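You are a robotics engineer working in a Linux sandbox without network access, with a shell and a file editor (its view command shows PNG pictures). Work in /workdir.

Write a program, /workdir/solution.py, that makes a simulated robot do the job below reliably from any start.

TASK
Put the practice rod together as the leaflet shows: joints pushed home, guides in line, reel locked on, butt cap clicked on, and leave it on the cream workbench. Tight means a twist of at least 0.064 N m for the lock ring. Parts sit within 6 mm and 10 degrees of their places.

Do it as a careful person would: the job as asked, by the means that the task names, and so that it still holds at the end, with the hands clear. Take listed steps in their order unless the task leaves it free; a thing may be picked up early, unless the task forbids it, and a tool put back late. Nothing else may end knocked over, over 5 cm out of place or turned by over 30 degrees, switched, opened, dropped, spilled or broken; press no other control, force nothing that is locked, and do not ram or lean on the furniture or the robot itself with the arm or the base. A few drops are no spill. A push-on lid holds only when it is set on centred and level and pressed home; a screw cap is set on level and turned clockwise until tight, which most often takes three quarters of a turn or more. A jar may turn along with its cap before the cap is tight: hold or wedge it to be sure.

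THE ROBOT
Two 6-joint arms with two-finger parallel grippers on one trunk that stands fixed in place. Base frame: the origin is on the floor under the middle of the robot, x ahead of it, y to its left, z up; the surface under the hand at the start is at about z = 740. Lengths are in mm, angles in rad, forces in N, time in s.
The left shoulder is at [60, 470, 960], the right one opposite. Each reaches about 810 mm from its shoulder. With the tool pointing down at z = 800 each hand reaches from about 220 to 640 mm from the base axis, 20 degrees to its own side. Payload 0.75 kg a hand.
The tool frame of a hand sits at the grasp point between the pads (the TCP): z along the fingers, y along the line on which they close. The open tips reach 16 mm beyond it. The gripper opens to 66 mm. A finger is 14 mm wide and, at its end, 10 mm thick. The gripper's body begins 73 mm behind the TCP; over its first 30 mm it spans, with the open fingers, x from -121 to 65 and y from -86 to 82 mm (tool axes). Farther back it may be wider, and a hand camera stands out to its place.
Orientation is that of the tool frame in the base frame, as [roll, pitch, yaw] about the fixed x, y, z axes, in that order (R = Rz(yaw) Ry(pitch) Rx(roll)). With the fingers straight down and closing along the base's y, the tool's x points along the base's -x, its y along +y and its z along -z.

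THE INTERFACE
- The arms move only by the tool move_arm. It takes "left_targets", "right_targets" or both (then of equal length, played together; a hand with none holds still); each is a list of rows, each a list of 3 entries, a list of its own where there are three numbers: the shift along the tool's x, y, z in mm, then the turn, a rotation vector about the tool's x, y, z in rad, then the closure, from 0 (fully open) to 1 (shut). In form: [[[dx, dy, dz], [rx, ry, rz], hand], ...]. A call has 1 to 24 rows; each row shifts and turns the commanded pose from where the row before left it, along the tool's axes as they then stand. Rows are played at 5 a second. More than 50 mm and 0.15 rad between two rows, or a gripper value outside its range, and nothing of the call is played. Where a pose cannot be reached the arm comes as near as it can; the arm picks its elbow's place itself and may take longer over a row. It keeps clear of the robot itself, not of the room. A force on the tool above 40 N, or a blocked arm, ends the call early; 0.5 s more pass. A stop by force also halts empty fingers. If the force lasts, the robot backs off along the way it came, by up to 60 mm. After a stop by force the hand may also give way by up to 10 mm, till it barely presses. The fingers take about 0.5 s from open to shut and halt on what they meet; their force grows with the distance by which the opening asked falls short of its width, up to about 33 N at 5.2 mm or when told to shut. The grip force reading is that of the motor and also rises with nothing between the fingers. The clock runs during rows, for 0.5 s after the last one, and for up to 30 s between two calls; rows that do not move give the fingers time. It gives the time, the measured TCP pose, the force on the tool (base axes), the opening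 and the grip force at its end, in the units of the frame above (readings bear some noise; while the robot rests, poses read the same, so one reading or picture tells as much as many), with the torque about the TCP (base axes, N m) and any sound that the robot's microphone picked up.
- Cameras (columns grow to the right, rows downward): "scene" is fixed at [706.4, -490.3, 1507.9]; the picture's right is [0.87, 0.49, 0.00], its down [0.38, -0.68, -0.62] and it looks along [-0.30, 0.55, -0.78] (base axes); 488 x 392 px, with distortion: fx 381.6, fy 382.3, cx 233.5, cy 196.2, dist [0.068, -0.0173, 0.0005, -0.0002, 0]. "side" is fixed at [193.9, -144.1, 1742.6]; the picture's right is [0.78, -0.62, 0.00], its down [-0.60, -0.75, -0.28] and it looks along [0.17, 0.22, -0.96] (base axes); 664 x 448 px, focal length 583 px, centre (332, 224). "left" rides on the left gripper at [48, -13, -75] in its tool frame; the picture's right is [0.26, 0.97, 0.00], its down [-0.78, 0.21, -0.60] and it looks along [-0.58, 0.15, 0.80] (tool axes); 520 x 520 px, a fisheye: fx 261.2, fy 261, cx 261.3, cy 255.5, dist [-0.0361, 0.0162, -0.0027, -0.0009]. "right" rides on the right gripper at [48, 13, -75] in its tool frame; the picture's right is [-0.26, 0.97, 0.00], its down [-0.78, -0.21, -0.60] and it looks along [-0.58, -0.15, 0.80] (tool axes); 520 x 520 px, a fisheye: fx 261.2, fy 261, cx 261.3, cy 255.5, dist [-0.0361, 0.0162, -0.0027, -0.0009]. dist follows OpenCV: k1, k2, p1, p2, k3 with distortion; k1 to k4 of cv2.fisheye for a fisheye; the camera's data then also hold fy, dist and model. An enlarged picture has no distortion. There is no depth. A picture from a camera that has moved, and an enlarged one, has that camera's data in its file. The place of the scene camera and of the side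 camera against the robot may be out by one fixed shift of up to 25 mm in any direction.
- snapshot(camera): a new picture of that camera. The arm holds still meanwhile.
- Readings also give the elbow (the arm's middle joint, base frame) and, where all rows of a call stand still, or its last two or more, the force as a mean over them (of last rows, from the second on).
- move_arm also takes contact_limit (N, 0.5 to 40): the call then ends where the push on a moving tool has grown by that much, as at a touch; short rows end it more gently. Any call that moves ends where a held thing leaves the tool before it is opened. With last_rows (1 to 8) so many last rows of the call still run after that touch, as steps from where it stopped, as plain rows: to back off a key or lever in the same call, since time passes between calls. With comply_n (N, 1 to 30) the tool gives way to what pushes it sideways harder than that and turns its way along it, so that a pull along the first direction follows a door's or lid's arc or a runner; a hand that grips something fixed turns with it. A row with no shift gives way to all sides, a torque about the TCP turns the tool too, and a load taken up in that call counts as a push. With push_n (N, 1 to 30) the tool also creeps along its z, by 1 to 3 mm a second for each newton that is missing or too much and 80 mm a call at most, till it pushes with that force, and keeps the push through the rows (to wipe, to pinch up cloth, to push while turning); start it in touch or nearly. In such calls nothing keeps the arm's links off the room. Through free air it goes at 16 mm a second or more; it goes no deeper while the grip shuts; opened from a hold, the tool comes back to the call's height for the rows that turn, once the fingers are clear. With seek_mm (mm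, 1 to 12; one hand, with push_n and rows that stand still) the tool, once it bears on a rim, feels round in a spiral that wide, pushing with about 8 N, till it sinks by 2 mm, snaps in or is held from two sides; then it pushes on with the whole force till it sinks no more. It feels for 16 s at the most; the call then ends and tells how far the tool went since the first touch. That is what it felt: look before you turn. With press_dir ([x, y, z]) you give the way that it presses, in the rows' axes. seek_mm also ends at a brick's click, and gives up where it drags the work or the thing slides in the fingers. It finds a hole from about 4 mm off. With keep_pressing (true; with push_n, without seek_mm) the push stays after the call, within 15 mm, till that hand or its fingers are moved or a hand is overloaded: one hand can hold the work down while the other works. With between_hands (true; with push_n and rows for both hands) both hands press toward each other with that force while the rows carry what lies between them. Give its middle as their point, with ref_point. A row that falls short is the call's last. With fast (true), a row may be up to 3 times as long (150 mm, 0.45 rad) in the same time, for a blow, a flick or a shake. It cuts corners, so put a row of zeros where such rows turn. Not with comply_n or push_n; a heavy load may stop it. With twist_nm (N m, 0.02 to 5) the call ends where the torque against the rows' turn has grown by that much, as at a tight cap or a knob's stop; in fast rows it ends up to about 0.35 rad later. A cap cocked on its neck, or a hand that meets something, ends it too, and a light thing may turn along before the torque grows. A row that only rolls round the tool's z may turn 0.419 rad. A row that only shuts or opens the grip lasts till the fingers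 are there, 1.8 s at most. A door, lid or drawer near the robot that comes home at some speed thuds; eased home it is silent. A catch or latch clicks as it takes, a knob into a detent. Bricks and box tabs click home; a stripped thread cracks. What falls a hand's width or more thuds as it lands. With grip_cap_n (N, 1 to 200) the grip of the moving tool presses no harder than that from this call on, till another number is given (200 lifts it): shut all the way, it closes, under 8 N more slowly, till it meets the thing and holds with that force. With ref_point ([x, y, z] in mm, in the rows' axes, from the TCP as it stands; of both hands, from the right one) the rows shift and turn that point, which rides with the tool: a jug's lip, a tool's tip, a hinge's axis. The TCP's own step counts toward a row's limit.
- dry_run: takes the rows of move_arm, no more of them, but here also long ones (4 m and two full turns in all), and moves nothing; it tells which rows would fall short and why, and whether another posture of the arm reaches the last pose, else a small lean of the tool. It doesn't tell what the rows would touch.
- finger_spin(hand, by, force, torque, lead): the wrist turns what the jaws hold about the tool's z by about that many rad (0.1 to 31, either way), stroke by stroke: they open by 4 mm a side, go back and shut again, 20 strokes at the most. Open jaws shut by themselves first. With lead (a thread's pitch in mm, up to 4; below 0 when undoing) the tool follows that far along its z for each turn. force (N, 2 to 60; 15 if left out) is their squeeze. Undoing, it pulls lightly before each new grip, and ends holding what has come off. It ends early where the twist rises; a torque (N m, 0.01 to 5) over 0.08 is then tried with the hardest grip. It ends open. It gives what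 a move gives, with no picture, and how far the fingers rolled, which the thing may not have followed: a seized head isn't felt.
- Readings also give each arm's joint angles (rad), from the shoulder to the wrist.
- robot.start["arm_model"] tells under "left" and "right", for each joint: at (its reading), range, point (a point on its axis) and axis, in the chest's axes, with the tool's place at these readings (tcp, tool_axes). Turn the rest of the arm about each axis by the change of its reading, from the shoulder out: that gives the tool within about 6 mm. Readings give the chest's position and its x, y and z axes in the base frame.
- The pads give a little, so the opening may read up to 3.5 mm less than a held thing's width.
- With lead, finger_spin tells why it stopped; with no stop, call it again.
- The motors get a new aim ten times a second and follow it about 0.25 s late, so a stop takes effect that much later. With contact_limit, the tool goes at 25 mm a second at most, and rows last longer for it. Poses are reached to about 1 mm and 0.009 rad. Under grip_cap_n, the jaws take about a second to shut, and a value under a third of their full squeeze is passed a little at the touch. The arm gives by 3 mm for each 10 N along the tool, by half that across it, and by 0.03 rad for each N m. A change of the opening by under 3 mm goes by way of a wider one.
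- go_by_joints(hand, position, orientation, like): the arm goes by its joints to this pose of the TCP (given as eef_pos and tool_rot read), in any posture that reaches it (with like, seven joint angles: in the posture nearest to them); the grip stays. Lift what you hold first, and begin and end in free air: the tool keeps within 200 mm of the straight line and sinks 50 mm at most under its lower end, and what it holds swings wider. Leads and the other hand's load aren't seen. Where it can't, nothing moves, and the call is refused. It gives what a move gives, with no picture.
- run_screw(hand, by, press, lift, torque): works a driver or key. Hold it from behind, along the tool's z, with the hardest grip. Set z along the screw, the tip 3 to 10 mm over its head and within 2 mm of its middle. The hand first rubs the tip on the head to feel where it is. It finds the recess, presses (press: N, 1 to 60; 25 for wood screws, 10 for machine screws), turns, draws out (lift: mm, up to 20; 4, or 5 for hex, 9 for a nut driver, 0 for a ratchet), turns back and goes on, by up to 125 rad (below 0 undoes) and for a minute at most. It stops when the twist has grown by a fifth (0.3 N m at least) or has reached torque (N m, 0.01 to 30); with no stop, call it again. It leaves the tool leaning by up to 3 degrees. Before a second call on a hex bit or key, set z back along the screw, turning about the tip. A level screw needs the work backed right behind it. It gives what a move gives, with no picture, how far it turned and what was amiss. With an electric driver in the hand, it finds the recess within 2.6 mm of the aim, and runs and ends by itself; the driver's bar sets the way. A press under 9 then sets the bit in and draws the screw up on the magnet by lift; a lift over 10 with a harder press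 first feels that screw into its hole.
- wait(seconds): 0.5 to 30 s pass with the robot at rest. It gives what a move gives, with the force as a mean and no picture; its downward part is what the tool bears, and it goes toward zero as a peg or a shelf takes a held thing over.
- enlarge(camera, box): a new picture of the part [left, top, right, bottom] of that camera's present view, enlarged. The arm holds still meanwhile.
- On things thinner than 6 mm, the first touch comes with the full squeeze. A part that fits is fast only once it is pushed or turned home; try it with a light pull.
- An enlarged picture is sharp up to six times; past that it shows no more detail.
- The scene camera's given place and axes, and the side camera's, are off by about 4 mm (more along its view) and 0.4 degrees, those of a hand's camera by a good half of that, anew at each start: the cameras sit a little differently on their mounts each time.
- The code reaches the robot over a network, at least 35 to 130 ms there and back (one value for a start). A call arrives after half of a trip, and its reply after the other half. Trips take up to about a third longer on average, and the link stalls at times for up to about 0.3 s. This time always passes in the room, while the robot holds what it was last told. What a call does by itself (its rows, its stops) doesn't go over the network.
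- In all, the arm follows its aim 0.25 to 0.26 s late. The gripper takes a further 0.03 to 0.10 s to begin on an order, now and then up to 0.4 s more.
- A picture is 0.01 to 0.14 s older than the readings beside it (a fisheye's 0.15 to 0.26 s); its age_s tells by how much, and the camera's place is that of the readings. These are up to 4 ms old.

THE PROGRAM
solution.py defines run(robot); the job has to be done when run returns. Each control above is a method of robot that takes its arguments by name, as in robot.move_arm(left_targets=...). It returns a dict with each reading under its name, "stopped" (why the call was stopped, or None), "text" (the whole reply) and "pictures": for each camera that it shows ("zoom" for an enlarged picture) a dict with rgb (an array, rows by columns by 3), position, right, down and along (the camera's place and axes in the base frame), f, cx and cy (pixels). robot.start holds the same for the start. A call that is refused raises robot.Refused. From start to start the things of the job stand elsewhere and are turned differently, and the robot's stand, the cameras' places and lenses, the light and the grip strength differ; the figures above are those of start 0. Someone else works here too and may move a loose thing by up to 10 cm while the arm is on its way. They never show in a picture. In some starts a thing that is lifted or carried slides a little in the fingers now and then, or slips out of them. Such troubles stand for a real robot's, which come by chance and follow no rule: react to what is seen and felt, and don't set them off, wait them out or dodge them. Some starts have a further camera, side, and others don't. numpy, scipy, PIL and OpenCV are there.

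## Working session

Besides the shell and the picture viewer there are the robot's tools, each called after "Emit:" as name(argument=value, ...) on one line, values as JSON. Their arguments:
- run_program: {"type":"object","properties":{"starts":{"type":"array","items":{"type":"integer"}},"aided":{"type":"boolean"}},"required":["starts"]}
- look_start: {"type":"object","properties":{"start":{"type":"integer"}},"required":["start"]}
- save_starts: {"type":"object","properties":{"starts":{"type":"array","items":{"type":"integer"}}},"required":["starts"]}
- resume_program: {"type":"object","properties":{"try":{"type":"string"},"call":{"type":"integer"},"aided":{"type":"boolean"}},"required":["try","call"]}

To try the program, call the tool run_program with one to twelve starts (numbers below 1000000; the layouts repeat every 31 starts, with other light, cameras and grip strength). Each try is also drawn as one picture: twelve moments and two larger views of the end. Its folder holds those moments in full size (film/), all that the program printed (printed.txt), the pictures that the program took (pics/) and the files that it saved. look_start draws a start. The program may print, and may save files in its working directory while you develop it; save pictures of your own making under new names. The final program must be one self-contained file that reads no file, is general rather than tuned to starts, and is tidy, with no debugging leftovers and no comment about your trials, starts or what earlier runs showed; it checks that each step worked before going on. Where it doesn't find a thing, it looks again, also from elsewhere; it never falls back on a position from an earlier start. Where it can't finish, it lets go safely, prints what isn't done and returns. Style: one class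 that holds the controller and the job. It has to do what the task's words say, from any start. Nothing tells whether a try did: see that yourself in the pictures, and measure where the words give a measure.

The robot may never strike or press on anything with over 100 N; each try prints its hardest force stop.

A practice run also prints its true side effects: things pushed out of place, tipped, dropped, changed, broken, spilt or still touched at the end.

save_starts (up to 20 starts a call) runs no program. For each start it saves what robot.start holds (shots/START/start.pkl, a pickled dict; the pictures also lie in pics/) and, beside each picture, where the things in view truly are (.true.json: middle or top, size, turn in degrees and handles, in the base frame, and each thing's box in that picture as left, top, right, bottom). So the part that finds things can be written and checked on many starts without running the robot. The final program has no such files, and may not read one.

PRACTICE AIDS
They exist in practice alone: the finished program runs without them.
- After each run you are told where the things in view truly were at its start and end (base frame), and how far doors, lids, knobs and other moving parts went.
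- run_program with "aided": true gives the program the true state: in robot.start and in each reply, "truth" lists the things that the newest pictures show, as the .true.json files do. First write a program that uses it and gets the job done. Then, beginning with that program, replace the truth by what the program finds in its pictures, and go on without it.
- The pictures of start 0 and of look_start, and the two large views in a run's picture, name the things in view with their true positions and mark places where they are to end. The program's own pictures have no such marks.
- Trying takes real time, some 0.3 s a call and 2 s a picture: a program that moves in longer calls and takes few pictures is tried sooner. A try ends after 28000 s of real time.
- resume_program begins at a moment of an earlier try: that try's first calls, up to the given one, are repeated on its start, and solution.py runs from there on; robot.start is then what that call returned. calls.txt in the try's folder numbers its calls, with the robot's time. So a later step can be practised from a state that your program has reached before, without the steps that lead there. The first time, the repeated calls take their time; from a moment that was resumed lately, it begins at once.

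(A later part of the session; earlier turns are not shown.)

```bash
cd /workdir; cat src/a_geom.py src/b_parts.py src/c_vis.py
```

```text
"""Puts the practice rod together with two arms, guided by the hand cameras."""
from functools import lru_cache, partial
from types import SimpleNamespace as Bag

import cv2
import numpy as np
from numpy.linalg import inv
from scipy.optimize import least_squares
from scipy.sparse.csgraph import dijkstra
from scipy.spatial import ConvexHull
from scipy.spatial.distance import cdist
from scipy.spatial.transform import Rotation

X, Y, Z = np.eye(3)
DEG = np.pi / 180


# ---------------------------------------------------------------- geometry

def rot(v):
    return Rotation.from_rotvec(v).as_matrix()


def turn(axis, a):
    c, s, R = np.cos(a), np.sin(a), np.eye(3)
    i, k = (axis + 1) % 3, (axis + 2) % 3
    R[i, i], R[i, k], R[k, i], R[k, k] = c, -s, s, c
    return R


def rotvec(R):
    return Rotation.from_matrix(R).as_rotvec()


def norm(v):
    return np.linalg.norm(v, axis=-1)


def unit(v):
    v = np.asarray(v, float)
    return v / (norm(v)[..., None] + 1e-12)


def pose(R=np.eye(3), p=(0, 0, 0)):
    T = np.eye(4)
    T[:3, :3], T[:3, 3] = R, p
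    return T


def shift(*p):
    return pose(p=np.ravel(p))


def spin(v, about=(0, 0, 0)):
    """The turn by rotation vector v about a point."""
    R = rot(v)
    return pose(R, about - R @ about)


def at(T, P):
    return np.asarray(P, float) @ T[:3, :3].T + T[:3, 3]


def axes_xz(x, z):
    """Axes with x as given and z as near to the given z as can be."""
    y = unit(np.cross(z, x))
    return np.column_stack([unit(x), y, np.cross(unit(x), y)])


def heading(a):
    return np.array([np.cos(a), np.sin(a), 0.0])


def wrap(a):
    return (a + np.pi) % (2 * np.pi) - np.pi


# --------------------------------------------------------------- the parts

# Ranges of log(R/G), log(B/G) and log(brightest channel).
COLOURS = {
    'red': ((0.85, 9), (-0.45, 0.6), (4.4, 9)),
    'yellow': ((-0.05, 0.38), (-9, -0.85), (4.3, 9)),
    'green': ((-9, -0.2), (-9, -0.2), (3.6, 9)),
    'blue': ((-9, -0.1), (0.33, 9), (3.8, 9)),
    'white': ((-0.1, 0.25), (-0.42, 0.1), (4.8, 9)),
    'brown': ((0.42, 1.0), (-0.62, 0.0), (3.3, 5.15)),
    'grey': ((-0.05, 0.3), (-0.4, 0.1), (3.7, 4.95)),
    'cork': ((0.2, 0.45), (-0.7, -0.33), (4.6, 9)),
    'teal': ((-9, -0.08), (-0.1, 0.33), (3.0, 9)),
    'black': ((-0.3, 0.45), (-0.5, 0.3), (0, 4.45)),
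}


def lathe(parts, rims=(), T=np.eye(4)):
    """A solid turned about x, from parts (s0, s1, r0, r1, colour) and rims (s, r) that show as lines."""
    return Bag(kind='lathe', parts=parts, rims=rims, T=T,
               s=np.ravel([p[:2] for p in parts]), r=np.ravel([p[2:4] for p in parts]))


def wire(points, gauge):
    return Bag(kind='wire', points=np.array(points, float), gauge=gauge)


def hull(corners, colour=None):
    corners = np.array(corners, float)
    h = ConvexHull(corners)
    edges = [(*corners[np.intersect1d(h.simplices[i], h.simplices[j])], h.equations[[i, j]])
             for i in range(len(h.simplices)) for j in h.neighbors[i]
             if i < j and h.equations[i, :3] @ h.equations[j, :3] < 0.9999]
    return Bag(kind='hull', planes=h.equations, edges=edges, corners=corners, colour=colour)


def box(xs, ys, zs, colour=None):
    return hull([(x, y, z) for x in xs for y in ys for z in zs], colour)


def placed(shape, T):
    """A copy of a shape, moved by T."""
    return [lathe(s.parts, s.rims, T @ s.T) if s.kind == 'lathe' else
            wire(at(T, s.points), s.gauge) if s.kind == 'wire' else hull(at(T, s.corners), s.colour) for s in shape]


def fingers(width):
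    """Both fingers in the tool's frame."""
    corners = [(5.4, -0.2, 16.4), (5, 2.6, 16.4), (32, 6.6, -56), (32, 7, -90), (32, 52, -90), (32, 50, -56), (24, 42, -42)]
    return [hull([(3.3 + k * x, side * (width / 2 + y), z) for x, y, z in corners for k in (-1, 1)], 'black')
            for side in (-1, 1)]


def finger_outline(width):
    """The fingers' edges that stand out against the room in the hand camera's picture."""
    corners = np.array([(-22.8, 5.6, -45), (-1.84, 0, 16.2), (8.44, 0, 16.2), (7.97, 2.4, 16.2), (13.5, 12.7, -10)])
    line = np.vstack([np.linspace(a, b, n, endpoint=False) for a, b, n in zip(corners, corners[1:], (20, 8, 1, 12))])
    return [wire((line + Y * width / 2) * [1, side, 1], 0) for side in (-1, 1)]


# A rod part's frame: origin at its thin end, x toward the butt, z toward the guides.
# Radii of spigot, blank (thin and thick end) and ferrule; places and height of the guides.
SECTIONS = {
    'red': Bag(spigot=1.0, blank=(1.3, 2.0), ferrule=3.65, guides=(60, 126), height=7.0),
    'yellow': Bag(spigot=1.85, blank=(1.9, 2.7), ferrule=4.2, guides=(60, 126), height=8.3),
    'green': Bag(spigot=2.4, blank=(2.5, 3.3), ferrule=4.7, guides=(100,), height=9.6),
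    'blue': Bag(spigot=2.9, blank=(3.0, 3.75), ferrule=5.2, guides=(100,), height=13.5),
    'white': Bag(spigot=3.45, blank=(3.5, 4.2), ferrule=5.8, guides=(100,), height=15.0),
}
SPIGOT, LENGTH, BUTT, DOT = 24.0, 200.0, 277.0, 1.22
PITCH = LENGTH - SPIGOT


def blank_radius(name, s):
    if name == 'butt':
        return 3.8 + 0.01 * (s - SPIGOT)
    k = SECTIONS[name]
    return float(np.interp(s, (SPIGOT, 150, 176.5), (*k.blank, k.ferrule)))


def section(name):
    k = SECTIONS[name]
    start = 13 if name == 'red' else SPIGOT
    parts = [(0, 1.3, k.spigot - 0.8, k.spigot, None), (1.3, start, k.spigot, k.spigot, None if name == 'red' else 'grey')]
    rims = [(0, k.spigot - 0.8), (start, k.spigot), (176.5, k.ferrule), (LENGTH, k.ferrule)]
    cuts = [start, *[g + d for g in k.guides for d in (-18.7, -7.5, 7.5, 17.5)], 150, 176.5]
    for i, (a, b) in enumerate(zip(cuts, cuts[1:])):
        wrapped = i % 2 and b < 150
        parts.append((a, b, *[blank_radius(name, s) + 0.2 * wrapped for s in (a, b)], name if wrapped else 'brown'))
    parts.append((176.5, LENGTH, k.ferrule, k.ferrule, name))
    shape, a = [lathe(parts, rims)], np.linspace(-np.pi, np.pi, 17)
    for g in k.guides:
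        snake = k.height < 10
        r = (k.height - (0 if snake else 2.3)) / 2
        z = blank_radius(name, g) + k.height - r + r * np.cos(a)
        shape.append(wire(np.column_stack([g + snake * 2.1 * a, HAND * r * np.sin(a), z]), 0.3 if snake else 0.7))
    return shape


def butt():
    cork = [(56, 7.4), (65, 8.9), (90, 11.1), (110, 12.2), (130, 12.4), (155, 11.7), (166, 11.8), (180, 12.7)]
    front = lathe([(0, 1.5, 2.9, 3.78, None), (1.5, 24, 3.78, 3.78, 'grey'), (24, 52, 3.8, 4.1, 'brown'), (52, 56, 5.45, 5.45, None),
                   *[(a, b, ra, rb, 'cork') for (a, ra), (b, rb) in zip(cork, cork[1:])], (180, 185, 10.2, 10.2, None)],
                  [(0, 2.9), (24, 3.8), (52, 4.1), (56, 7.4), (180, 12.7), (185, 10.2)])
    seat = lathe([(185, 246, 8, 8, 'brown'), (246, 266, 7.9, 7.9, None), (266, 276, 5.9, 5.9, None), (276, 277, 5.9, 4.7, None)],
                 [(246, 8), (266, 7.9), (277, 4.7)])
    return [seat, front, box((180.4, 185), (-8.1, 8.1), (8.1, 11.9)), box((185.3, 189.1), (-8.3, 8.3), (4.3, 12))]


def reel():
    """Origin in the middle of the foot's sole, x along the foot, y toward the handle, z toward the spool."""
    drum = lathe([(-17, -11.6, 19.9, 19.9, None), (-11, 13, 30.35, 30.35, None), (13, 13.8, 27, 27, None), (13.8, 18.9, 30, 30, 'teal')],
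                 [(-17, 19.9), (-11.05, 23.1), (-11, 30.35), (13, 30.35), (13.8, 30), (18.9, 30), (18.95, 24), (21.9, 6.1)],
                 pose(axes_xz(Y, Z), HUB))
    foot = [(i * x, k * 5.8, z) for x, z in ((TOE, 0), (TOE, 1), (20, 2.6), (6.4, 3.8)) for i in (-1, 1) for k in (-1, 1)]
    return [drum, hull(foot, 'teal'), box((-6.4, 6.4), (-4.7, 4.7), (3.8, 12.9), 'teal')]


# Ring and cap have their origin in the mouth, with x toward the top.
HAND = 1
HUB, TOE = 42.7 * Z, 31.2
SEATED = shift(217.1, 0, 8.2)
THREAD, LOCKED, CAPPED, LEAD = 249.7, 243.7, 264.3, 1.5 / (2 * np.pi)
AROUND = np.array([(x, y, z) for x in (0, 18) for y in (-14, 14) for z in (-14, 14)])
SHAPES = {**{name: section(name) for name in SECTIONS}, 'butt': butt(), 'reel': reel(),
          'ring': [lathe([(0, 16, 14.2, 14.2, None)], [(0, 14.2), (4.7, 14.2), (16, 14.1), (16.05, 9.6)])],
          'cap': [lathe([(0, 9, 11, 13.5, 'black'), (9, 16, 13.5, 13.5, 'black'), (16, 20, 13.5, 11, 'black')], [(0, 11), (20, 11)])]}
ORDER = (*SECTIONS, 'butt')


# ------------------------------------------------------------------ vision

def project(view, P):
    """Pixels of points P (any leading shape) given in the frame that view.T stands in."""
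    C = (P - view.T[:3, 3]) @ view.T[:3, :3]
    x, y, z, k = C[..., 0], C[..., 1], C[..., 2], view.dist
    if view.model == 'fisheye':
        r = np.hypot(x, y) + 1e-9
        t = np.minimum(np.arctan2(r, z), 1.5)
        t2 = t * t
        s = t * (1 + t2 * (k[0] + t2 * (k[1] + t2 * (k[2] + t2 * k[3])))) / r
    else:
        s = 1 / np.maximum(z, 1.0)
        if k is not None:
            r2 = np.minimum((x * x + y * y) * s * s, 2.0)
            s = s * (1 + r2 * (k[0] + r2 * k[1]))
    return np.stack([x * s, y * s], -1) * view.f + view.c


def sight_lines(view, uv):
    """Directions in which the pixels uv look."""
    x = (np.asarray(uv, float) - view.c) / view.f
    d, k = norm(x)[..., None] + 1e-9, view.dist
    t = d.copy()
    for _ in range(6 if k is not None else 0):
        t = d / (1 + k[0] * t ** 2 + k[1] * t ** 4)
    if view.model != 'fisheye':
        t = np.arctan(t)
    return np.concatenate([x / d * np.sin(t), np.cos(t)], -1) @ view.T[:3, :3].T


def make_view(pic, T=None):
    if T is None:
        u, _, vt = np.linalg.svd(np.column_stack([pic['right'], pic['down'], pic['along']]))
        T = pose(u @ vt, pic['position'])
    return Bag(rgb=np.asarray(pic['rgb'], np.float32), T=T, model=pic.get('model'), dist=pic.get('dist'),
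               f=np.array([pic['f'], pic.get('fy', pic['f'])]), c=np.array([pic['cx'], pic['cy']]), maps={})


def in_view(view, uv, margin=3):
    h, w = view.rgb.shape[:2]
    ok = (uv.min(-1) > margin) & (uv[..., 0] < w - 1 - margin) & (uv[..., 1] < h - 1 - margin)
    return ok & (norm(uv - view.c) < 272 - margin) if view.model == 'fisheye' else ok


def sample(image, uv):
    uv = np.asarray(uv, np.float32)
    flat = uv.reshape(-1, uv.shape[-2], 2)
    return cv2.remap(image, flat, None, cv2.INTER_LINEAR).reshape(uv.shape[:-1] + image.shape[2:])


def layer(view, name, blur=0):
    """How much each pixel has a colour; under 'edge', the edges' strength and doubled direction."""
    if (name, blur) not in view.maps:
        if blur:
            out = cv2.GaussianBlur(layer(view, name), (0, 0), blur)
        elif name == 'edge':
            image = cv2.GaussianBlur(np.sqrt(view.rgb + 6), (0, 0), 0.7)
            gx, gy = (cv2.Sobel(image, -1, *d, scale=1 / 8) for d in ((1, 0), (0, 1)))
            xx, yy, xy = (gx * gx).sum(2), (gy * gy).sum(2), (gx * gy).sum(2)
            size = np.sqrt(xx + yy) + 1e-6
            out = np.dstack([xx - yy, 2 * xy]) / (size * (size + 0.6))[..., None]
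        else:
            R, G, B = np.moveaxis(cv2.GaussianBlur(view.rgb, (0, 0), 0.6) + 6, 2, 0)
            out = np.ones_like(R)
            features = np.log(R / G), np.log(B / G), np.log(np.maximum(np.maximum(R, G), B))
            for value, (low, high), soft in zip(features, COLOURS[name], (0.1, 0.12, 0.25)):
                out *= np.clip(np.minimum(value - low, high - value) / soft + 0.5, 0, 1)
        view.maps[name, blur] = out.astype(np.float32)
    return view.maps[name, blur]


def hides(solid, eye, P):
    """Whether a solid stands between the eye and each of the points P."""
    if solid.kind == 'wire':
        return np.zeros(len(P), bool)
    way = unit(eye - P)
    if solid.kind == 'hull':
        height = P @ solid.planes[:, :3].T + solid.planes[:, 3] + 0.05
        rate = way @ solid.planes[:, :3].T + 1e-9
        enter = np.where(rate < 0, -height / rate, 0).max(1)
        return np.maximum(enter, 0) < np.where(rate > 0, -height / rate, norm(eye - P)[:, None]).min(1)
    Q = at(inv(solid.T), P[:, None] + way[:, None] * np.geomspace(0.6, 130, 30)[:, None])
    return (np.hypot(Q[..., 1], Q[..., 2]) < np.interp(Q[..., 0], solid.s, solid.r, 0, 0) - 0.1).any(1)


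def solid_marks(solid, eye, step):
    """Rows of (point, direction, weight) on a solid's edges, and of (point, colour) on its skin."""
    edges, skin = [], []

    def along(a, b):
        n = max(1, int(round(norm(b - a) / step)))
        return a + np.outer((np.arange(n) + 0.5) / n, b - a)

    if solid.kind == 'wire':
        P, D = (solid.points[1:] + solid.points[:-1]) / 2, np.diff(solid.points, axis=0)
        return [(P + side * solid.gauge * unit(np.cross(D, eye - P)), D, 0.5) for side in (-1, 1)], []
    if solid.kind == 'hull':
        for a, b, planes in solid.edges:
            facing = (planes[:, :3] @ eye + planes[:, 3] > 0).sum()
            if facing:
                edges.append((along(a, b), b - a, 1.0 if facing == 1 else 0.3))
                skin.append((along(a, b) + 1.5 * unit(solid.corners.mean(0) - (a + b) / 2) + 2 * unit(eye - a), solid.colour))
        return edges, skin
    e = at(inv(solid.T), eye)
    out, facing = np.hypot(e[1], e[2]) + 1e-6, np.arctan2(e[2], e[1])

    def round_(s, r, a):
        return at(solid.T, np.stack(np.broadcast_arrays(s, r * np.cos(a), r * np.sin(a)), -1))

    def circle(s, r):
        a = np.linspace(0, 2 * np.pi, max(10, int(6.3 * r / step)), endpoint=False) + facing
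        return round_(s, r, a), round_(s, r, a + 0.01) - round_(s, r, a - 0.01)

    before = None
    for s0, s1, r0, r1, colour in solid.parts:
        touch = np.arccos(np.clip((r0 + (r1 - r0) / (s1 - s0) * (e[0] - s0)) / out, -1, 1))
        for side in (-1, 1):
            if 0 < touch < np.pi:
                a, b = (round_(s, r, facing + side * touch) for s, r in ((s0, r0), (s1, r1)))
                edges.append((along(a, b), b - a, 1.0))
                skin.append((along(*(round_(s, r + 0.2, facing + side * 0.5) for s, r in ((s0, r0), (s1, r1)))), colour))
            if before and before[:2] == (s0, r0) and abs(touch - before[2]) * r0 > 2 * step:
                a = facing + side * np.linspace(touch, before[2], int(abs(touch - before[2]) * r0 / step))
                edges.append((round_(s0, r0, a), round_(s0, r0, a + 0.01) - round_(s0, r0, a - 0.01), 1.0))
                inside = round_(s0, 0.85 * r0, a)
                skin.append((inside + 2 * r0 * unit(eye - inside), colour))
        before = s1, r1, touch
    for s, r in solid.rims:
        edges.append((*circle(s, r), 1.0))
    return edges, skin


def marks(view, shape, T, screens, step):
    """The edge and skin points of a shape at pose T that the view can see, in the shape's frame."""
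    eye = at(inv(T), view.T[:3, 3])
    edges, skin = [], []
    for solid in shape:
        e, k = solid_marks(solid, eye, step)
        edges += [np.column_stack([P, unit(D) * np.ones_like(P), np.full(len(P), w)]) for P, D, w in e]
        skin += [np.column_stack([P, np.full(len(P), list(COLOURS).index(c))]) for P, c in k if c]

    def visible(rows):
        P = rows[:, :3]
        seen = in_view(view, project(view, at(T, P)))
        for place, solids in ((T, shape), *screens):
            M = inv(place) @ T
            for solid in solids:
                seen &= ~hides(solid, at(M, eye), at(M, P))
        return rows[seen]

    edges = visible(np.vstack(edges))
    ends = project(view, at(T, [edges[:, :3], edges[:, :3] + step * edges[:, 3:6]]))
    edges[:, 6] *= np.clip(norm(ends[1] - ends[0]) / 3.5, 0.05, 1)
    return edges, visible(np.vstack(skin + [np.zeros((0, 4))]))


def edge_normals(view, edges, T):
    P = at(T, edges[:, :3])
    uv = project(view, P)
    t = unit(project(view, P + 0.1 * edges[:, 3:6] @ T[:3, :3].T) - uv)
    return uv, np.column_stack([-t[:, 1], t[:, 0]])


def likeness(view, edges, skin, T, poses, blur):
    """For each of many poses near T: how well the edges, and how well the colours, are met."""
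    def pixels(rows):
        return project(view, rows[:, :3] @ poses[:, :3, :3].transpose(0, 2, 1) + poses[:, None, :3, 3])

    if not len(edges):
        return np.zeros((2, len(poses)))
    n = edge_normals(view, edges, T)[1]
    doubled = np.column_stack([n[:, 0] ** 2 - n[:, 1] ** 2, 2 * n[:, 0] * n[:, 1]]) * edges[:, 6:]
    lines = (sample(layer(view, 'edge', blur), pixels(edges)) * doubled).sum((1, 2)) / edges[:, 6].sum()
    colour, total = np.zeros(len(poses)), 1e-9
    for k in np.unique(skin[:, 3]):
        rows = skin[skin[:, 3] == k]
        weight = np.sqrt(len(rows))
        colour += weight * sample(layer(view, list(COLOURS)[int(k)], blur), pixels(rows)).mean(1)
        total += weight
    return np.array([lines, colour / total])


def edge_offsets(view, uv, n, reach):
    """How far along n the nearest strong edge lies from each pixel, and how sure that is."""
    d = np.linspace(-1.5 * reach, 1.5 * reach, 25)
    line = uv[:, None] + n[:, None] * d[:, None]
    t = n[:, None, ::-1] * [1, -1]
    slope = sum(sample(view.rgb, line + k * t + 0.7 * n[:, None]) - sample(view.rgb, line + k * t - 0.7 * n[:, None])
                for k in (-1, 0, 1))
    size = norm(slope) / 3
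    peak = np.zeros_like(size, bool)
    peak[:, 1:-1] = (size[:, 1:-1] >= size[:, :-2]) & (size[:, 1:-1] > size[:, 2:])
    worth = peak * size / (size + 20) * np.exp(-0.5 * (d / reach) ** 2)
    i = np.clip(worth.argmax(1), 1, len(d) - 2)
    a, b, c = (size[np.arange(len(i)), i + k] for k in (-1, 0, 1))
    fine = np.clip((a - c) / (2 * np.minimum(a - 2 * b + c, -1e-6)), -1, 1)
    gain = np.clip(np.sqrt(90 / (sample(view.rgb, uv[None])[0].mean(1) + 8)), 1, 2)
    return d[i] + fine * (d[1] - d[0]), peak.any(1) * np.clip((gain * b - 6) / 14, 0, 1)


def nudger(frame, spread):
    """Makes motions from rows of six numbers, in units of `spread`: mm along, then degrees about, a frame's axes."""
    spread = np.array(spread, float) * [1, 1, 1, DEG, DEG, DEG]

    def motions(z):
        M = np.tile(np.eye(4), (len(z), 1, 1))
        M[:, :3, :3], M[:, :3, 3] = rot(z[:, 3:] * spread[3:]), z[:, :3] * spread[:3]
        return frame @ M @ inv(frame)

    return motions


def hunt(sightings, step):
    """A random search on blurred colours and edges.

    A sighting holds a view, a shape, its poses as a function of the numbers sought, and what may screen it.
    """
    z, root, dice = np.zeros(6), np.eye(6), np.random.default_rng(0)
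    for turn in range(12):
        trials = np.vstack([z, z + dice.standard_normal((800 if turn < 2 else 250, 6)) @ root.T])
        score = -0.002 * (trials ** 2).sum(1)
        if turn % 3 == 0:
            seen = [marks(view, shape, poses(z[None])[0], screens, 2 * step) for view, shape, poses, screens in sightings]
        for (view, _, poses, _), (edges, skin) in zip(sightings, seen):
            if len(edges):
                M = poses(trials)
                P = edges[::4, :3] @ M[:60, :3, :3].transpose(0, 2, 1) + M[:60, None, :3, 3]
                blur = int(2 ** np.clip(np.round(np.log2(0.3 * np.sqrt(project(view, P).var(0).mean()) + 1e-3)), 0, 4))
                lines, colour = likeness(view, edges, skin, M[0], M, blur)
                score += (np.sqrt(blur) * lines + colour) / len(sightings)
        best = trials[np.argsort(-score)[:20]]
        z = best.mean(0)
        root = np.linalg.cholesky(0.8 * np.cov(best.T) + 0.2 * root @ root.T + 1e-9 * np.eye(6))
    return z


def polish(sightings, z, step, slacks=(1.2, 1.0, 0.8, 0.6, 0.5, 0.4, 0.4)):
    """Least squares on the edges. Gives the numbers found and, for each sighting, how well it is met."""
    for turn, slack in enumerate(slacks):
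        H, g, results = np.eye(len(z)), -z, []
        nearby = [poses(z + np.vstack([0 * z, 1e-3 * H])) for _, _, poses, _ in sightings]
        if turn % 3 == 0:
            seen = [marks(view, shape, M[0], screens, step) for (view, shape, _, screens), M in zip(sightings, nearby)]
        for (view, *_), M, (edges, skin) in zip(sightings, nearby, seen):
            results.append(Bag(T=M[0], edges=0.0, colour=0.0, count=edges[:, 6].sum()))
            if not len(edges):
                continue
            uv, n = edge_normals(view, edges, M[0])
            scale = view.f[0] / norm(at(M[0], edges[:, :3]) - view.T[:3, 3]).mean()
            reach = slack * max(2.5, scale)
            d, sure = edge_offsets(view, uv, n, reach)
            J = ((project(view, edges[:, :3] @ M[1:, :3, :3].transpose(0, 2, 1) + M[1:, None, :3, 3]) - uv) * n).sum(2).T
            w = edges[:, 6] * sure / (1 + (d / (0.5 * reach)) ** 2) / max(0.7, 0.25 * scale) ** 2
            H, g = H + 1e6 * J.T @ (J * w[:, None]), g + 1e3 * J.T @ (w * d)
            results[-1].edges = (edges[:, 6] * sure * (abs(d) < 1.2 * reach)).sum() / results[-1].count
            if turn == len(slacks) - 1:
                results[-1].colour = likeness(view, edges, skin, M[0], M[:1], 1)[1, 0]
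        z = z + np.linalg.solve(H, g)
    return z, results


def fit(view, shape, T, frame, spread, screens=(), step=2.0):
    """Moves a shape from pose T, which is in doubt by `spread` in `frame`, till it lies on its image."""
    motions = nudger(frame, spread)
    sightings = [(view, shape, lambda z: motions(z) @ T, screens)]
    found = polish(sightings, hunt(sightings, step), step)[1][0]
    found.edges *= min(1, found.count / max(10, 0.6 * marks(view, shape, T, screens, step)[0][:, 6].sum()))
    return found


def first_good(fits, enough=0.78):
    """The first of some fits whose edges are met well enough, else the best of them."""
    tried = []
    for found in fits:
        tried.append(found)
        if found.edges > enough:
            break
    return max(tried, key=lambda found: found.edges)


def find_dot(view, name, T, s, slide):
    """The slide and the roll that bring the dot at s of a rod part at T onto the dot in the picture, or None."""
    cuts = (25, 33, 43) if s < 100 else (166, 176.5, 190)
    blank = [lathe([(a, b, blank_radius(name, a), blank_radius(name, b), None) for a, b in zip(cuts, cuts[1:])])]
    aside = nudger(T @ shift(s, 0, 0), (0.01, 0.5, 0.5, 0.01, 0.5, 0.5))
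    T = polish([(view, blank, lambda z: aside(z) @ T, ())], np.zeros(6), 0.5, (0.6, 0.4, 0.3, 0.25))[1][0].T
    eye, r, a = at(inv(T), view.T[:3, 3]), blank_radius(name, s), np.linspace(0, 2 * np.pi, 25)
    rolls = [roll for roll in np.arange(-30, 31, 2) * DEG if np.cos(roll - np.arctan2(-eye[1], eye[2])) > 0.3]
    if not rolls:
        return None
    trials = np.array([T @ shift(s + d, 0, 0) @ pose(turn(0, roll)) for roll in rolls for d in np.arange(-slide, slide, 0.4)])
    rim = np.column_stack([DOT * np.cos(a), DOT * np.sin(a), np.full(len(a), r + 0.08)])
    P = np.vstack([rim[:-1:2] * [0.7, 0.7, 1], [(x, y, r) for x in (-1.6 * DOT, 1.6 * DOT) for y in (-0.5, 0, 0.5)]])
    uv = project(view, P @ trials[:, :3, :3].transpose(0, 2, 1) + trials[:, None, :3, 3])
    light = np.log(sample(view.rgb, uv)[..., 1] + 8)
    contrast = np.sort(light[:, :12])[:, :3].mean(1) - np.maximum(light[:, 12:15].mean(1), light[:, 15:].mean(1))
    contrast *= in_view(view, uv).all(1)
    M = trials[contrast.argmax()]
    around = nudger(M, (0.5, 0.01, 0.01, 8, 0.01, 0.01))
    found = polish([(view, [wire(rim, 0)], lambda z: around(z) @ M, ())], np.zeros(6), 1, (0.5, 0.4, 0.3, 0.25))[1][0]
    log('   dot', contrast.max(), found.edges, rotvec((inv(T) @ found.T)[:3, :3])[0] / DEG, (inv(T) @ found.T)[0, 3])
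    d = gap(shift(s, 0, 0), inv(T) @ found.T)
    return d[[0, 3]] if contrast.max() > 0.2 and found.edges > 0.45 else None
```

```bash
cd /workdir; cat src/d_arm.py src/e_ctrl.py
```

```text
# ---------------------------------------------------------------- the arms

HANDS = ('left', 'right')
OTHER = {'left': 'right', 'right': 'left'}
SIDE = {'left': 1, 'right': -1}
SHOULDER = {h: np.array([60, 470 * SIDE[h], 960.0]) for h in HANDS}
SENSE = {h: np.array([-SIDE[h], 1, 1, -SIDE[h], 1, -SIDE[h]]) for h in HANDS}
UPPER, FORE, WRIST, KINK = 305.85, 300.0, 199.75, 0.19595
LIMITS = np.array([(-3.05, 3.05), (-1.81, 1.22), (0.04, 3.10), (-3.05, 3.05), (-1.83, 2.19), (-3.05, 3.05)])
WEIGHT = np.array([3, 3, 2.5, 1, 1, 0.6])
PAD = np.array([3.3, 0, 5.0])


def links(hand, q):
    """Elbow, wrist and tool pose at the joint angles q."""
    base = turn(2, q[0])
    elbow = SHOULDER[hand] + UPPER * (base @ turn(1, q[1] + KINK))[:, 2]
    fore = base @ turn(1, q[1] + q[2] - np.pi / 2)
    wrist = elbow + FORE * fore[:, 0]
    R = fore @ turn(0, q[3]) @ turn(1, q[4]) @ turn(0, q[5]) @ turn(1, np.pi / 2)
    return elbow, wrist, pose(R, wrist + WRIST * R[:, 2])


def forward(hand, q):
    return links(hand, q)[2]


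def leeway(q):
    """How far each joint is from its limits, and the wrist from lying straight."""
    return np.r_[np.minimum(q - LIMITS[:, 0], LIMITS[:, 1] - q), abs(q[4]) - 0.2]


def posture(hand, T, margin=0.0, bend=1):
    """The joint angles that put the tool at T, the wrist bent down (1) or up (-1); None if there are none."""
    w = T[:3, 3] - WRIST * T[:3, 2] - SHOULDER[hand]
    d = norm(w)
    if not 60 < d < UPPER + FORE - 2 - 100 * margin:
        return None
    q0 = np.arctan2(w[1], w[0])
    q1 = np.arccos(w[2] / d) - np.arccos((UPPER ** 2 + d * d - FORE ** 2) / (2 * UPPER * d)) - KINK
    q2 = np.pi + KINK - np.arccos((UPPER ** 2 + FORE ** 2 - d * d) / (2 * UPPER * FORE))
    M = (turn(2, q0) @ turn(1, q1 + q2 - np.pi / 2)).T @ T[:3, :3]
    q3, q4 = np.arctan2(bend * M[1, 2], -bend * M[2, 2]), bend * np.arccos(np.clip(M[0, 2], -1, 1))
    N = (turn(0, q3) @ turn(1, q4)).T @ M
    q = np.array([q0, q1, q2, q3, q4, np.arctan2(N[1, 0], -N[2, 0])])
    return q if leeway(q).min() > margin else None


def gap(A, B):
    """Shift and turn that lead from pose A to pose B, in the outer frame's axes."""
    return np.r_[B[:3, 3] - A[:3, 3], rotvec(B[:3, :3] @ A[:3, :3].T)]


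def between(A, B, t):
    d = t * gap(A, B)
    return pose(rot(d[3:]) @ A[:3, :3], A[:3, 3] + d[:3])


def grasp(part, s, way, facing, tilt=0.0, pad=PAD):
    """The tool pose that holds a rod part at s, reaching in along `way`.

    The hand's camera lies toward the butt (facing 1) or toward the tip (-1); the fingers
    lean that way by `tilt`.
    """
    R = axes_xz(facing * part[:3, 0], way) @ turn(1, tilt)
    return pose(R, at(part, s * X) - R @ pad)


CORE = {'reel': HUB + 4 * Y, 'ring': 15 * X, 'cap': 16 * X}
GRIP = pose(axes_xz(-Z, -X), (PAD[2] + 15) * Z)


def grasp_from_above(name, part, yaw, lean):
    """The tool pose that holds the lying reel, or the standing ring or cap."""
    R = axes_xz(turn(2, yaw) @ -part[:3, 2] * [1, 1, 0], -Z) @ turn(1, lean)
    return pose(R, at(part, CORE[name]) - R @ (PAD * [name == 'reel', 0, 1]))


def grips(name):
    """The ways to pick a part up, the best first: each gives the tool's pose from the part's."""
    leans = (0, 5, -5, 10, -10, 15, -15, 20, -20, 25, -25, 30, -30)
    if name in ORDER:
        places = {'red': [(78, 0), (78, 15)], 'yellow': [(78, 22)], 'butt': [(68, 20)]}.get(name, [(58, 20)])
        return [lambda T, s=s, tilt=tilt, lean=lean: grasp(T, s, rot(T[:3, 0] * lean * DEG) @ -Z, -1, tilt * DEG)
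                for most in (leans, (35, -35, 40, -40)) for s, tilt in places for lean in most]
    yaws = (0, 15, -15, 30, -30) if name == 'reel' else (0, 30, -30, 60, -60, 90, -90)
    return [lambda T, yaw=yaw, lean=lean: grasp_from_above(name, T, yaw * DEG, lean * DEG) for lean in leans for yaw in yaws]


def best_grip(hand, name, T):
    """The first way to pick a part up at T that a hand can reach, or None."""
    return next((grip for grip in grips(name)
                 if all(posture(hand, shift(0, 0, up) @ grip(T), 0.06) is not None for up in (0, 90))), None)


def centred(name, H):
    """A part's pose in the hand once the pads have pressed it into the plane between them."""
    core = CORE.get(name, at(inv(H), PAD) * X)
    axis = H[:3, int(name == 'reel')]
    return shift(0, -at(H, core)[1], 0) @ spin(np.cross(axis, axis * [1, 0, 1]), at(H, core)) @ H


def grip_roll(H):
    """From which side a hand holds a rod part: 0 with the guides turned away from it."""
    return np.arctan2(-H[2, 1], H[2, 2])


FINGER_BALLS = np.array([(3, side * y, z, r) for side in (-1, 1)
                         for y, z, r in ((2, 10, 7), (6, -3, 12), (12, -22, 18), (24, -48, 26))], float)
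HAND_BALLS = np.array([(0, y, -88, 34 - abs(y) / 8) for y in (-62, -31, 0, 31, 62)] + [
    (50, -13, -80, 18), (-92, 0, -96, 33), (-50, 0, -105, 24), (0, 0, -125, 42), (0, 0, -162, 48)])
ALONG_ARM = np.linspace(0, 1, 7)[:, None]


def at4(T, B):
    """Balls (x, y, z, radius), moved by T."""
    B = np.reshape(B, (-1, 4))
    return np.column_stack([at(T, B[:, :3]), B[:, 3]])


def hand_balls(hand, width):
    """Balls that cover the fingers (the first eight) and the rest of a hand, in the tool's frame."""
    return np.vstack([FINGER_BALLS + np.sign(FINGER_BALLS) * [0, width / 2, 0, 0], HAND_BALLS * [1, SIDE[hand], 1, 1]])


def balls(hand, q, width, load=()):
    """Balls that cover a hand, its arm, and what it holds."""
    elbow, wrist, T = links(hand, q)
    arm = np.vstack([np.r_[a, ra] + ALONG_ARM * np.r_[b - a, rb - ra]
                     for a, b, ra, rb in ((wrist, elbow, 48, 42), (elbow, SHOULDER[hand], 55, 60))])
    return at4(T, hand_balls(hand, width)), arm, at4(T, load)


def apart(a, b):
    """The least distance between two sets of balls."""
    if not len(a) or not len(b):
        return 1e3
    return (cdist(a[:, :3], b[:, :3]) - a[:, 3:] - b[:, 3]).min()


def room_clearance(B, room):
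    """How far balls stay from the bench's things, the robot's deck and mast, the leaflet, the shelf and the next benches."""
    x, y, z, r = B.T
    deck = np.hypot(np.maximum(x - 195, 0), np.maximum(z - 832, 0))
    mast = np.maximum(x - 120, 1400 - z)
    leaflet = np.maximum((room.back - x + 0.45 * (z - 740)) * 0.91, z - 1010)
    shelf = np.maximum(room.edge + 335 - x, 1660 - z)
    beside = np.maximum(np.minimum(room.left - y, y - room.right), z - 1020)
    return (np.min([z - 780, deck, mast, leaflet, shelf, beside, room.edge + 640 - x], 0) - r).min()


BULK = {**{name: np.array([(s, 0, 0, 9) for s in np.linspace(0, LENGTH, 11)]) for name in SECTIONS},
        'butt': np.array([(s, 0, 0, 12) for s in np.linspace(0, BUTT, 16)]),
        'reel': np.array([(0, 3, 43, 34), (-22, 0, 2, 10), (22, 0, 2, 10), (0, 22, 43, 22)], float),
        'ring': np.array([(8, 0, 0, 16.0)]), 'cap': np.array([(10, 0, 0, 15.0)])}


MOUNT = {'left': pose(rot([-0.5441, -0.4184, 1.2642]), [48, -13, -75.3]),
         'right': pose(rot([-0.4489, -0.582, 1.7593]), [48, 13, -75.3])}
DOWN = axes_xz(-X, -Z)
PARK = {h: pose(DOWN, [300, 380 * SIDE[h], 1020]) for h in HANDS}


class Setback(Exception):
    """A step did not work; it may be tried again."""


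class RodBuilder:
    """The controller of both arms, and the job."""

    def __init__(self, robot):
        self.robot = robot
        self.joints, self.width = {}, {}
        self.note(robot.start)
        self.aim, self.plan = dict(self.joints), dict(self.joints)
        self.offset = {h: np.zeros(6) for h in HANDS}
        self.lag = {h: np.array([[-3, -24, -9, -3, -3, -3], [3, 10, 6, 3, 3, 3]]) * 1e-3 for h in HANDS}
        self.trend = {h: np.zeros(6) for h in HANDS}
        self.closure = {h: 0.0 for h in HANDS}
        self.mount = dict(MOUNT)
        self.lens = robot.start['pictures']
        self.room = Bag(edge=200, back=540, left=620, right=-560)
        self.held = {h: None for h in HANDS}
        self.place = {}
        self.rod, self.fitted = ['red'], {}
        self.skew = np.eye(4)
        self.twist = 0.0

    # ------------------------------------------------------------- moving

    def note(self, reply):
        self.reply = reply
        for h in HANDS:
            self.joints[h] = np.delete(reply[h + '_joint angles'], 2) * SENSE[h]
            self.width[h] = reply[h + '_width']

    def angles(self, hand):
        return self.joints[hand] + self.offset[hand]

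    def tool(self, hand):
        return forward(hand, self.angles(hand))

    def planned(self, hand):
        return forward(hand, self.plan[hand])

    def reach(self, hand, T, bend=None):
        q = posture(hand, T, 0, bend or np.sign(self.plan[hand][4]))
        if q is None:
            raise Setback(f'the {hand} hand cannot reach {T[:3, 3].round()}')
        return q

    def path(self, hand, goal):
        """Joint angles on the way to given joint angles, or on the straight way to a pose."""
        if goal.ndim == 1:
            return np.linspace(self.plan[hand], goal, 25)
        way = [self.reach(hand, between(self.planned(hand), goal, t)) for t in np.linspace(0, 1, 25)[1:]]
        return np.array([self.plan[hand], *way])

    def rows(self, hand, way):
        """Rows that lead through the joint angles, each joint aimed ahead by what its friction holds it back."""
        rows, (low, high) = [], self.lag[hand]
        for q in way:
            self.trend[hand] = np.clip(self.trend[hand] + (q - self.plan[hand]) / 0.0015, -1, 1)
            aim = q - self.offset[hand] + (high + low + self.trend[hand] * (high - low)) / 2
            d = gap(forward(hand, self.aim[hand]), forward(hand, aim))
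            aim = self.aim[hand] + (aim - self.aim[hand]) / max(1, norm(d[:3]) / 47, norm(d[3:]) / 0.143)
            step = inv(forward(hand, self.aim[hand])) @ forward(hand, aim)
            rows.append([step[:3, 3].tolist(), rotvec(step[:3, :3]).tolist(), self.closure[hand]])
            self.aim[hand], self.plan[hand] = aim, q
        return rows

    def play(self, ways, rest=1, **options):
        """Leads the hands through joint angles, one set a row. Gives the reason of a stop, if any."""
        count = len(next(iter(ways.values()))) + rest
        ways = {h: np.vstack([way] + [way[-1]] * rest) for h, way in ways.items()}
        before = dict(self.joints)
        for i in range(0, count, 24):
            rows = {h + '_targets': self.rows(h, way[i:i + 24]) for h, way in ways.items()}
            self.note(self.robot.move_arm(**rows, **options))
            watch(self)
            if self.reply['stopped'] or 'out of reach' in self.reply['text'] or any(
                    abs(self.joints[h] - self.aim[h]).max() > 0.5 for h in ways):
                for h in ways:
                    self.aim[h], self.plan[h] = self.joints[h], self.angles(h)
                log('STOP', self.reply['stopped'] or 'fell short')
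                return self.reply['stopped'] or 'fell short'
        for h in ways if not options else ():
            for k in np.flatnonzero((abs(self.joints[h] - before[h]) > 0.08) & (abs(self.trend[h]) == 1)):
                side = int(self.trend[h][k] > 0)
                self.lag[h][side, k] += 0.3 * np.clip(self.aim[h][k] - self.joints[h][k] - self.lag[h][side, k], -0.01, 0.01)

    def move(self, goals, step=22, swing=0.1, rest=1, **options):
        """Moves one or both hands; a row covers about `step` mm and `swing` rad at most."""
        ways = {h: self.path(h, goal) for h, goal in goals.items()}
        count = 2
        for h, way in ways.items():
            poses = [forward(h, q) for q in way]
            d = np.array([gap(a, b) for a, b in zip(poses, poses[1:])])
            count = max(count, 24 * norm(d[:, :3]).max() / step, 24 * norm(d[:, 3:]).max() / swing,
                        24 * abs(np.diff(way, axis=0)).max() / 0.2)
        pace = np.ones(int(np.ceil(count))) if count < 6 else np.r_[0.3, 0.7, np.ones(int(count) - 1), 0.7, 0.3]
        t = 24 * np.cumsum(pace) / pace.sum()
        return self.play({h: np.column_stack([np.interp(t, range(25), c) for c in way.T]) for h, way in ways.items()},
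                         rest, **options)

    def relax(self, *hands):
        """Takes the push out of the arms, where they stand."""
        for h in hands:
            self.plan[h], self.trend[h] = self.angles(h), np.zeros(6)
        self.play({h: [self.plan[h]] for h in hands})

    def grip(self, hand, width, rows=3, **options):
        """Opens or shuts the fingers while the arm stands."""
        self.closure[hand] = float(np.clip(1 - width / 66, 0, 1))
        self.play({hand: [self.plan[hand]]}, rows - 1, **options)

    # ----------------------------------------------------------- planning

    def load(self, hand):
        """Balls that cover what a hand holds, in the tool's frame."""
        part = self.held[hand]
        if not part:
            return ()
        if part.name not in self.rod:
            return at4(part.H, BULK[part.name])
        k = self.rod.index(part.name)
        B = [at4(shift(PITCH * (i - k), 0, 0), BULK[name]) for i, name in enumerate(self.rod)]
        return at4(part.H, np.vstack(B + [at4(T, BULK[name]) for name, T in self.fitted.items()]))

    def clearance(self, hand, way):
        """For each of these joint angles: the room to the other arm, and to everything else.

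        A long rod that is held by a thin section also lacks room where it leans far.
        """
        other, part = OTHER[hand], self.held[hand]
        still = np.vstack(balls(other, self.angles(other), self.width[other], self.load(other)))
        width, carried, room = max(self.width[hand], 66 * (1 - self.closure[hand])), self.load(hand), []
        frail = part and part.name in self.rod and part.name != 'butt' and len(self.rod) > 2
        for q in way:
            body, arm, load = balls(hand, q, width, carried)
            moving = np.vstack([body, arm[:-3], load])
            upright = 200 * (unit(load[0] - load[10])[2] - 0.7) if frail else 1e3
            room.append((apart(moving, still), min(apart(load, arm), room_clearance(moving, self.room), upright)))
        return np.array(room)

    def route(self, hand, end):
        """Joint angles by which an arm gets through free air to `end`, or None."""
        start = self.plan[hand]
        ends = self.clearance(hand, (start, end))
        if ends[1, 0] < 0:
            return None
        stops, dice = [start, end], np.random.default_rng(2)

        def roomy(way):
            need = np.minimum(*[c - 3 + 25 * norm((way - q) * WEIGHT)[:, None] for c, q in zip(ends, (start, end))])
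            return (self.clearance(hand, way) >= np.minimum(20, need)).all()

        @lru_cache(None)
        def free(i, k):
            way = np.linspace(stops[i], stops[k], int(norm((stops[k] - stops[i]) * WEIGHT) / 0.08) + 6)
            return all(roomy(way[first::6]) for first in (3, 1, 4, 2, 0, 5))

        if free(0, 1):
            return stops
        for k in range(6000):
            q = start + dice.random() * (end - start) + dice.standard_normal(6) * dice.uniform(0.2, 1.6) / WEIGHT
            if k % 2:
                T = between(forward(hand, start), forward(hand, end), dice.random())
                T = shift(dice.normal(0, 110, 3)) @ spin(dice.normal(0, (0.15, 0.15, 1.2)), T[:3, 3]) @ T
                q = posture(hand, T, 0, np.sign(q[4]))
            if q is not None and leeway(q).min() > 0.1 and roomy(q[None]):
                stops.append(q)
                if len(stops) > 200:
                    break
        cost = cdist(stops * WEIGHT, stops * WEIGHT) + 0.5
        for _ in range(2000):
            onward, chain = dijkstra(cost, indices=1, return_predecessors=True)[1], [0]
            if onward[0] < 0:
                break
            while chain[-1] != 1:
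                chain.append(onward[chain[-1]])
            blocked = next((leg for leg in zip(chain, chain[1:]) if not free(*sorted(leg))), None)
            if blocked is None:
                return [stops[i] for i in chain]
            cost[blocked] = cost[blocked[::-1]] = 0

    def park(self, hand):
        """Takes a hand out of the way: an empty one to its own side, and a full one there without turning it."""
        bend = np.sign(self.plan[hand][4])
        for T in (PARK[hand], *[pose(turn(2, a * SIDE[hand]) @ self.planned(hand)[:3, :3], (x, 340 * SIDE[hand], z))
                                for a in (0, 0.6, 1.2) for x, z in ((330, 1020), (420, 1020), (420, 1150))])[bool(self.held[hand]):]:
            q = posture(hand, T, 0.08, bend if self.held[hand] else 1)
            if q is not None and self.clearance(hand, [q]).min() > 15:
                return self.travel(hand, q, False)

    def make_way(self, hand, needed):
        """Shifts a hand aside, by as little as frees the room that the balls `needed` take."""
        ways = unit([(x, y * SIDE[hand], z) for x in (0, -1) for y in (1, 0) for z in (0, 1)][:-2] + [Z - X])
        if apart(np.vstack(balls(hand, self.plan[hand], self.width[hand], self.load(hand))), needed) > 30:
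            return
        for d in [far * way for far in (50, 100, 160, 230, 320) for way in ways]:
            q = posture(hand, shift(d) @ self.planned(hand), 0.08, np.sign(self.plan[hand][4]))
            if (q is not None and apart(np.vstack(balls(hand, q, self.width[hand], self.load(hand))), needed) > 40
                    and self.clearance(hand, [q]).min() > 15):
                return self.travel(hand, q, False)
        self.park(hand)

    def travel(self, hand, goal, yielding=True):
        """Takes a hand through free air to a pose or to joint angles; the other arm makes way if it has to."""
        end = goal if goal.ndim == 1 else self.reach(hand, goal)
        if yielding:
            self.make_way(OTHER[hand], np.vstack(balls(hand, end, 66, self.load(hand))))
        route = self.route(hand, end)
        if route is None and yielding:
            log('making way (park) for', hand)
            self.park(OTHER[hand])
            route = self.route(hand, end)
        if route is None:
            raise Setback(f'there is no free way for the {hand} hand {self.clearance(hand, (self.plan[hand], end))}')
        log('travel', hand, len(route), self.clearance(hand, [route[0], end]).ravel().round())
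        for q in route[1:]:
            if self.move({hand: q}, step=30, swing=0.08 if len(self.load(hand)) > 15 else 0.12):
                raise Setback(f'the {hand} hand was stopped on its way')

    def stage(self, scene, centre, toward):
        """Finds where in the air two hands best work together, and gives each hand's first posture there.

        `scene(u)` gives each hand's poses in the rod's frame, and a cost, for a free number u. The point
        `centre` of the rod comes near the middle of the bench, and its butt end points about along `toward`.
        """
        loads = {h: self.load(h) for h in HANDS}

        def strain(hand, way):
            if any(q is None for q in way) or np.ptp(way, axis=0).max() > 1.5:
                return 1e6
            edge = np.min([leeway(q) for q in way], 0) - [0, 0, 0.3, 0, -0.15, 0, 0.1]
            d = way[0] - self.plan[hand]
            far = np.hypot(norm(d * WEIGHT), d[3] + d[5])
            return 60 * (np.maximum(0.35 - edge, 0) ** 2).sum() + max(0.2, len(loads[hand]) / 60) * far

        def trial(z):
            R = axes_xz(toward, -X) @ rot([0, 0.2 * z[3], 0.2 * z[4]]) @ turn(0, z[5] * 2)
            W = pose(R, [410, 0, 980] + z[:3] * [50, 70, 60]) @ shift(-centre, 0, 0)
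            (poses, cost), ways = scene(z[6]), {}
            for h in poses:
                ways[h] = min(([posture(h, W @ T, 0.06, bend) for T in poses[h]] for bend in (1, -1)), key=partial(strain, h))
                cost += strain(h, ways[h]) + len(loads[h]) / 8 * (np.cross(W[:3, 0], Z) @ (W @ poses[h][0])[:3, 1]) ** 2
            for k in (0, -1) if cost < 1e6 else ():
                (body_a, arm_a, load_a), (body_b, arm_b, load_b) = (balls(h, ways[h][k], 20, loads[h]) for h in poses)
                bodies = np.vstack([body_a, body_b, load_a, load_b])
                room = [room_clearance(np.vstack([bodies, arm_a[:-3], arm_b[:-3]]), self.room), apart(arm_a, arm_b),
                        apart(arm_a[1:], np.vstack([body_b, load_a, load_b])),
                        apart(arm_b[1:], np.vstack([body_a, load_a, load_b]))]
                cost += (np.maximum(40 - np.array(room), 0) ** 2).sum() / 150
            return Bag(z=z, u=z[6], cost=cost + 0.25 * z[:5] @ z[:5], **{h: way[0] for h, way in ways.items()})

        dice = np.random.default_rng(3)
        tried = [trial(z) for z in dice.standard_normal((500, 7))]
        for size in (0.4, 0.3, 0.2, 0.12, 0.08):
            tried = sorted(tried, key=lambda t: t.cost)[:5]
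            tried += [trial(z) for near in tried for z in near.z + size * dice.standard_normal((14, 7))]
        best = min(tried, key=lambda t: t.cost)
        log('stage', best.cost, best.z, best.left, best.right)
        if best.cost > 60:
            raise Setback('there is no room for both hands')
        return vars(best)

    # ------------------------------------------------------------- seeing

    def eye(self, hand):
        return self.tool(hand) @ self.mount[hand]

    def look(self, hand, points=None):
        """A picture from a hand's camera: the whole of it, or the part about some points."""
        if points is not None:
            uv = project(make_view(self.lens[hand], self.eye(hand)), np.array(points))
            half = max(44, np.ptp(uv, axis=0).max() / 2 + 12)
            if half < 130:
                u, v = np.clip((uv.min(0) + uv.max(0)) / 2, half, 520 - half)
                box = [float(x) for x in (u - half, v - half, u + half, v + half)]
                return make_view(self.robot.enlarge(camera=hand, box=box)['pictures']['zoom'], self.eye(hand))
        return make_view(self.robot.snapshot(camera=hand)['pictures'][hand], self.eye(hand))

    def screens(self):
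        return [(self.tool(h), fingers(self.width[h])) for h in HANDS]

    def find_mount(self, hand):
        """Learns how the camera sits on the hand from where it sees the fingers."""
        view = self.look(hand)
        view.T = MOUNT[hand]
        seen = fit(view, finger_outline(self.width[hand]), np.eye(4), shift(view.T[:3, 3]), (2.8, 2.2, 3.2, 0.2, 0.2, 0.2))
        self.mount[hand] = inv(seen.T) @ MOUNT[hand]
        return seen.edges > 0.75

    def sight_poses(self, hand, target, count):
        """Postures that show a target and together tell the most about the joints' zero errors."""
        dice, choices, screen = np.random.default_rng(1), [], fingers(40)
        while len(choices) < 80:
            R = turn(1, dice.uniform(-1.5, 0.4)) @ turn(0, dice.uniform(-0.5, 0.5)) @ DOWN @ turn(2, dice.uniform(-2, 2))
            T = pose(R, dice.uniform((260, -170, 900), (480, 170, 1040)) + Y * max(0, SIDE[hand]) * 160)
            view, q = Bag(**{**vars(make_view({**self.lens[hand], 'rgb': 0})), 'T': T @ self.mount[hand]}), posture(hand, T, 0.15)
            if (q is not None and abs(q[3]) < 2.2 and unit(view.T[:3, 3] - target)[2] > 0.45
                    and norm(project(view, target) - view.c) < 160 and self.clearance(hand, [q]).min() > 25
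                    and not any(hides(f, self.mount[hand][:3, 3], at(inv(T), [target]))[0] for f in screen)):
                choices.append(q)
        known, chosen = np.eye(6) * 1e-2, []
        gains = [np.column_stack([gap(forward(hand, q), forward(hand, q + d)) * [1, 1, 1, 200, 200, 200]
                                  for d in np.eye(6) * 1e-3]) for q in choices]
        for _ in range(count):
            i = max(range(len(choices)), key=lambda i: np.linalg.slogdet(known + gains[i].T @ gains[i])[1])
            known += gains[i].T @ gains[i]
            gains.pop(i)
            chosen.append(choices.pop(i))
        return sorted(chosen, key=lambda q: q[5])

    def find_offsets(self, shape, T, views=6):
        """Learns the joints' zero errors by looking at one standing thing from many postures."""
        seen = []
        corners = [(x, y, 0) for x in (-110, 110) for y in (-85, 85)]
        for hand in HANDS:
            for q in self.sight_poses(hand, T[:3, 3], views):
                self.travel(hand, q)
                view = self.look(hand, at(T, corners))
                found = fit(view, shape, T, view.T, (8, 8, 8, 3, 3, 3), self.screens(), step=4)
                found = fit(view, shape, found.T, found.T, (4, 4, 4, 3, 3, 3), self.screens(), step=4)
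                log('cal', hand, q, found.edges, found.colour, gap(T, found.T) * S6, view=view, shape=shape, T=found.T)
                if found.edges > 0.5:
                    seen.append((hand, self.joints[hand], inv(self.tool(hand)) @ found.T))
            self.travel(hand, self.reach(hand, PARK[hand], 1))
        dump('cal', (seen, T))

        def misfit(x):
            place = pose(turn(2, x[14]) @ T[:3, :3], T[:3, 3] + [x[12], x[13], 0])
            errors = [gap(forward(h, q + x[6 * HANDS.index(h):][:6]), place @ inv(M)) / [1.5, 1.5, 1.5, .007, .007, .007]
                      for h, q, M in seen]
            return np.concatenate(errors + [x[:12] / np.tile([0.015, 0.015, 0.015, 0.04, 0.04, 0.04], 2)])

        best = least_squares(misfit, np.zeros(15), loss='soft_l1', f_scale=2, x_scale='jac')
        log('offsets', best.x[:12] / DEG, best.x[12:] / [1, 1, DEG], 'rms', best.fun[:-12].std())
        self.offset = {'left': best.x[:6], 'right': best.x[6:12]}
        self.plan = {h: self.plan[h] + self.offset[h] for h in HANDS}
        return pose(turn(2, best.x[14]) @ T[:3, :3], T[:3, 3] + [*best.x[12:14], 0])
```

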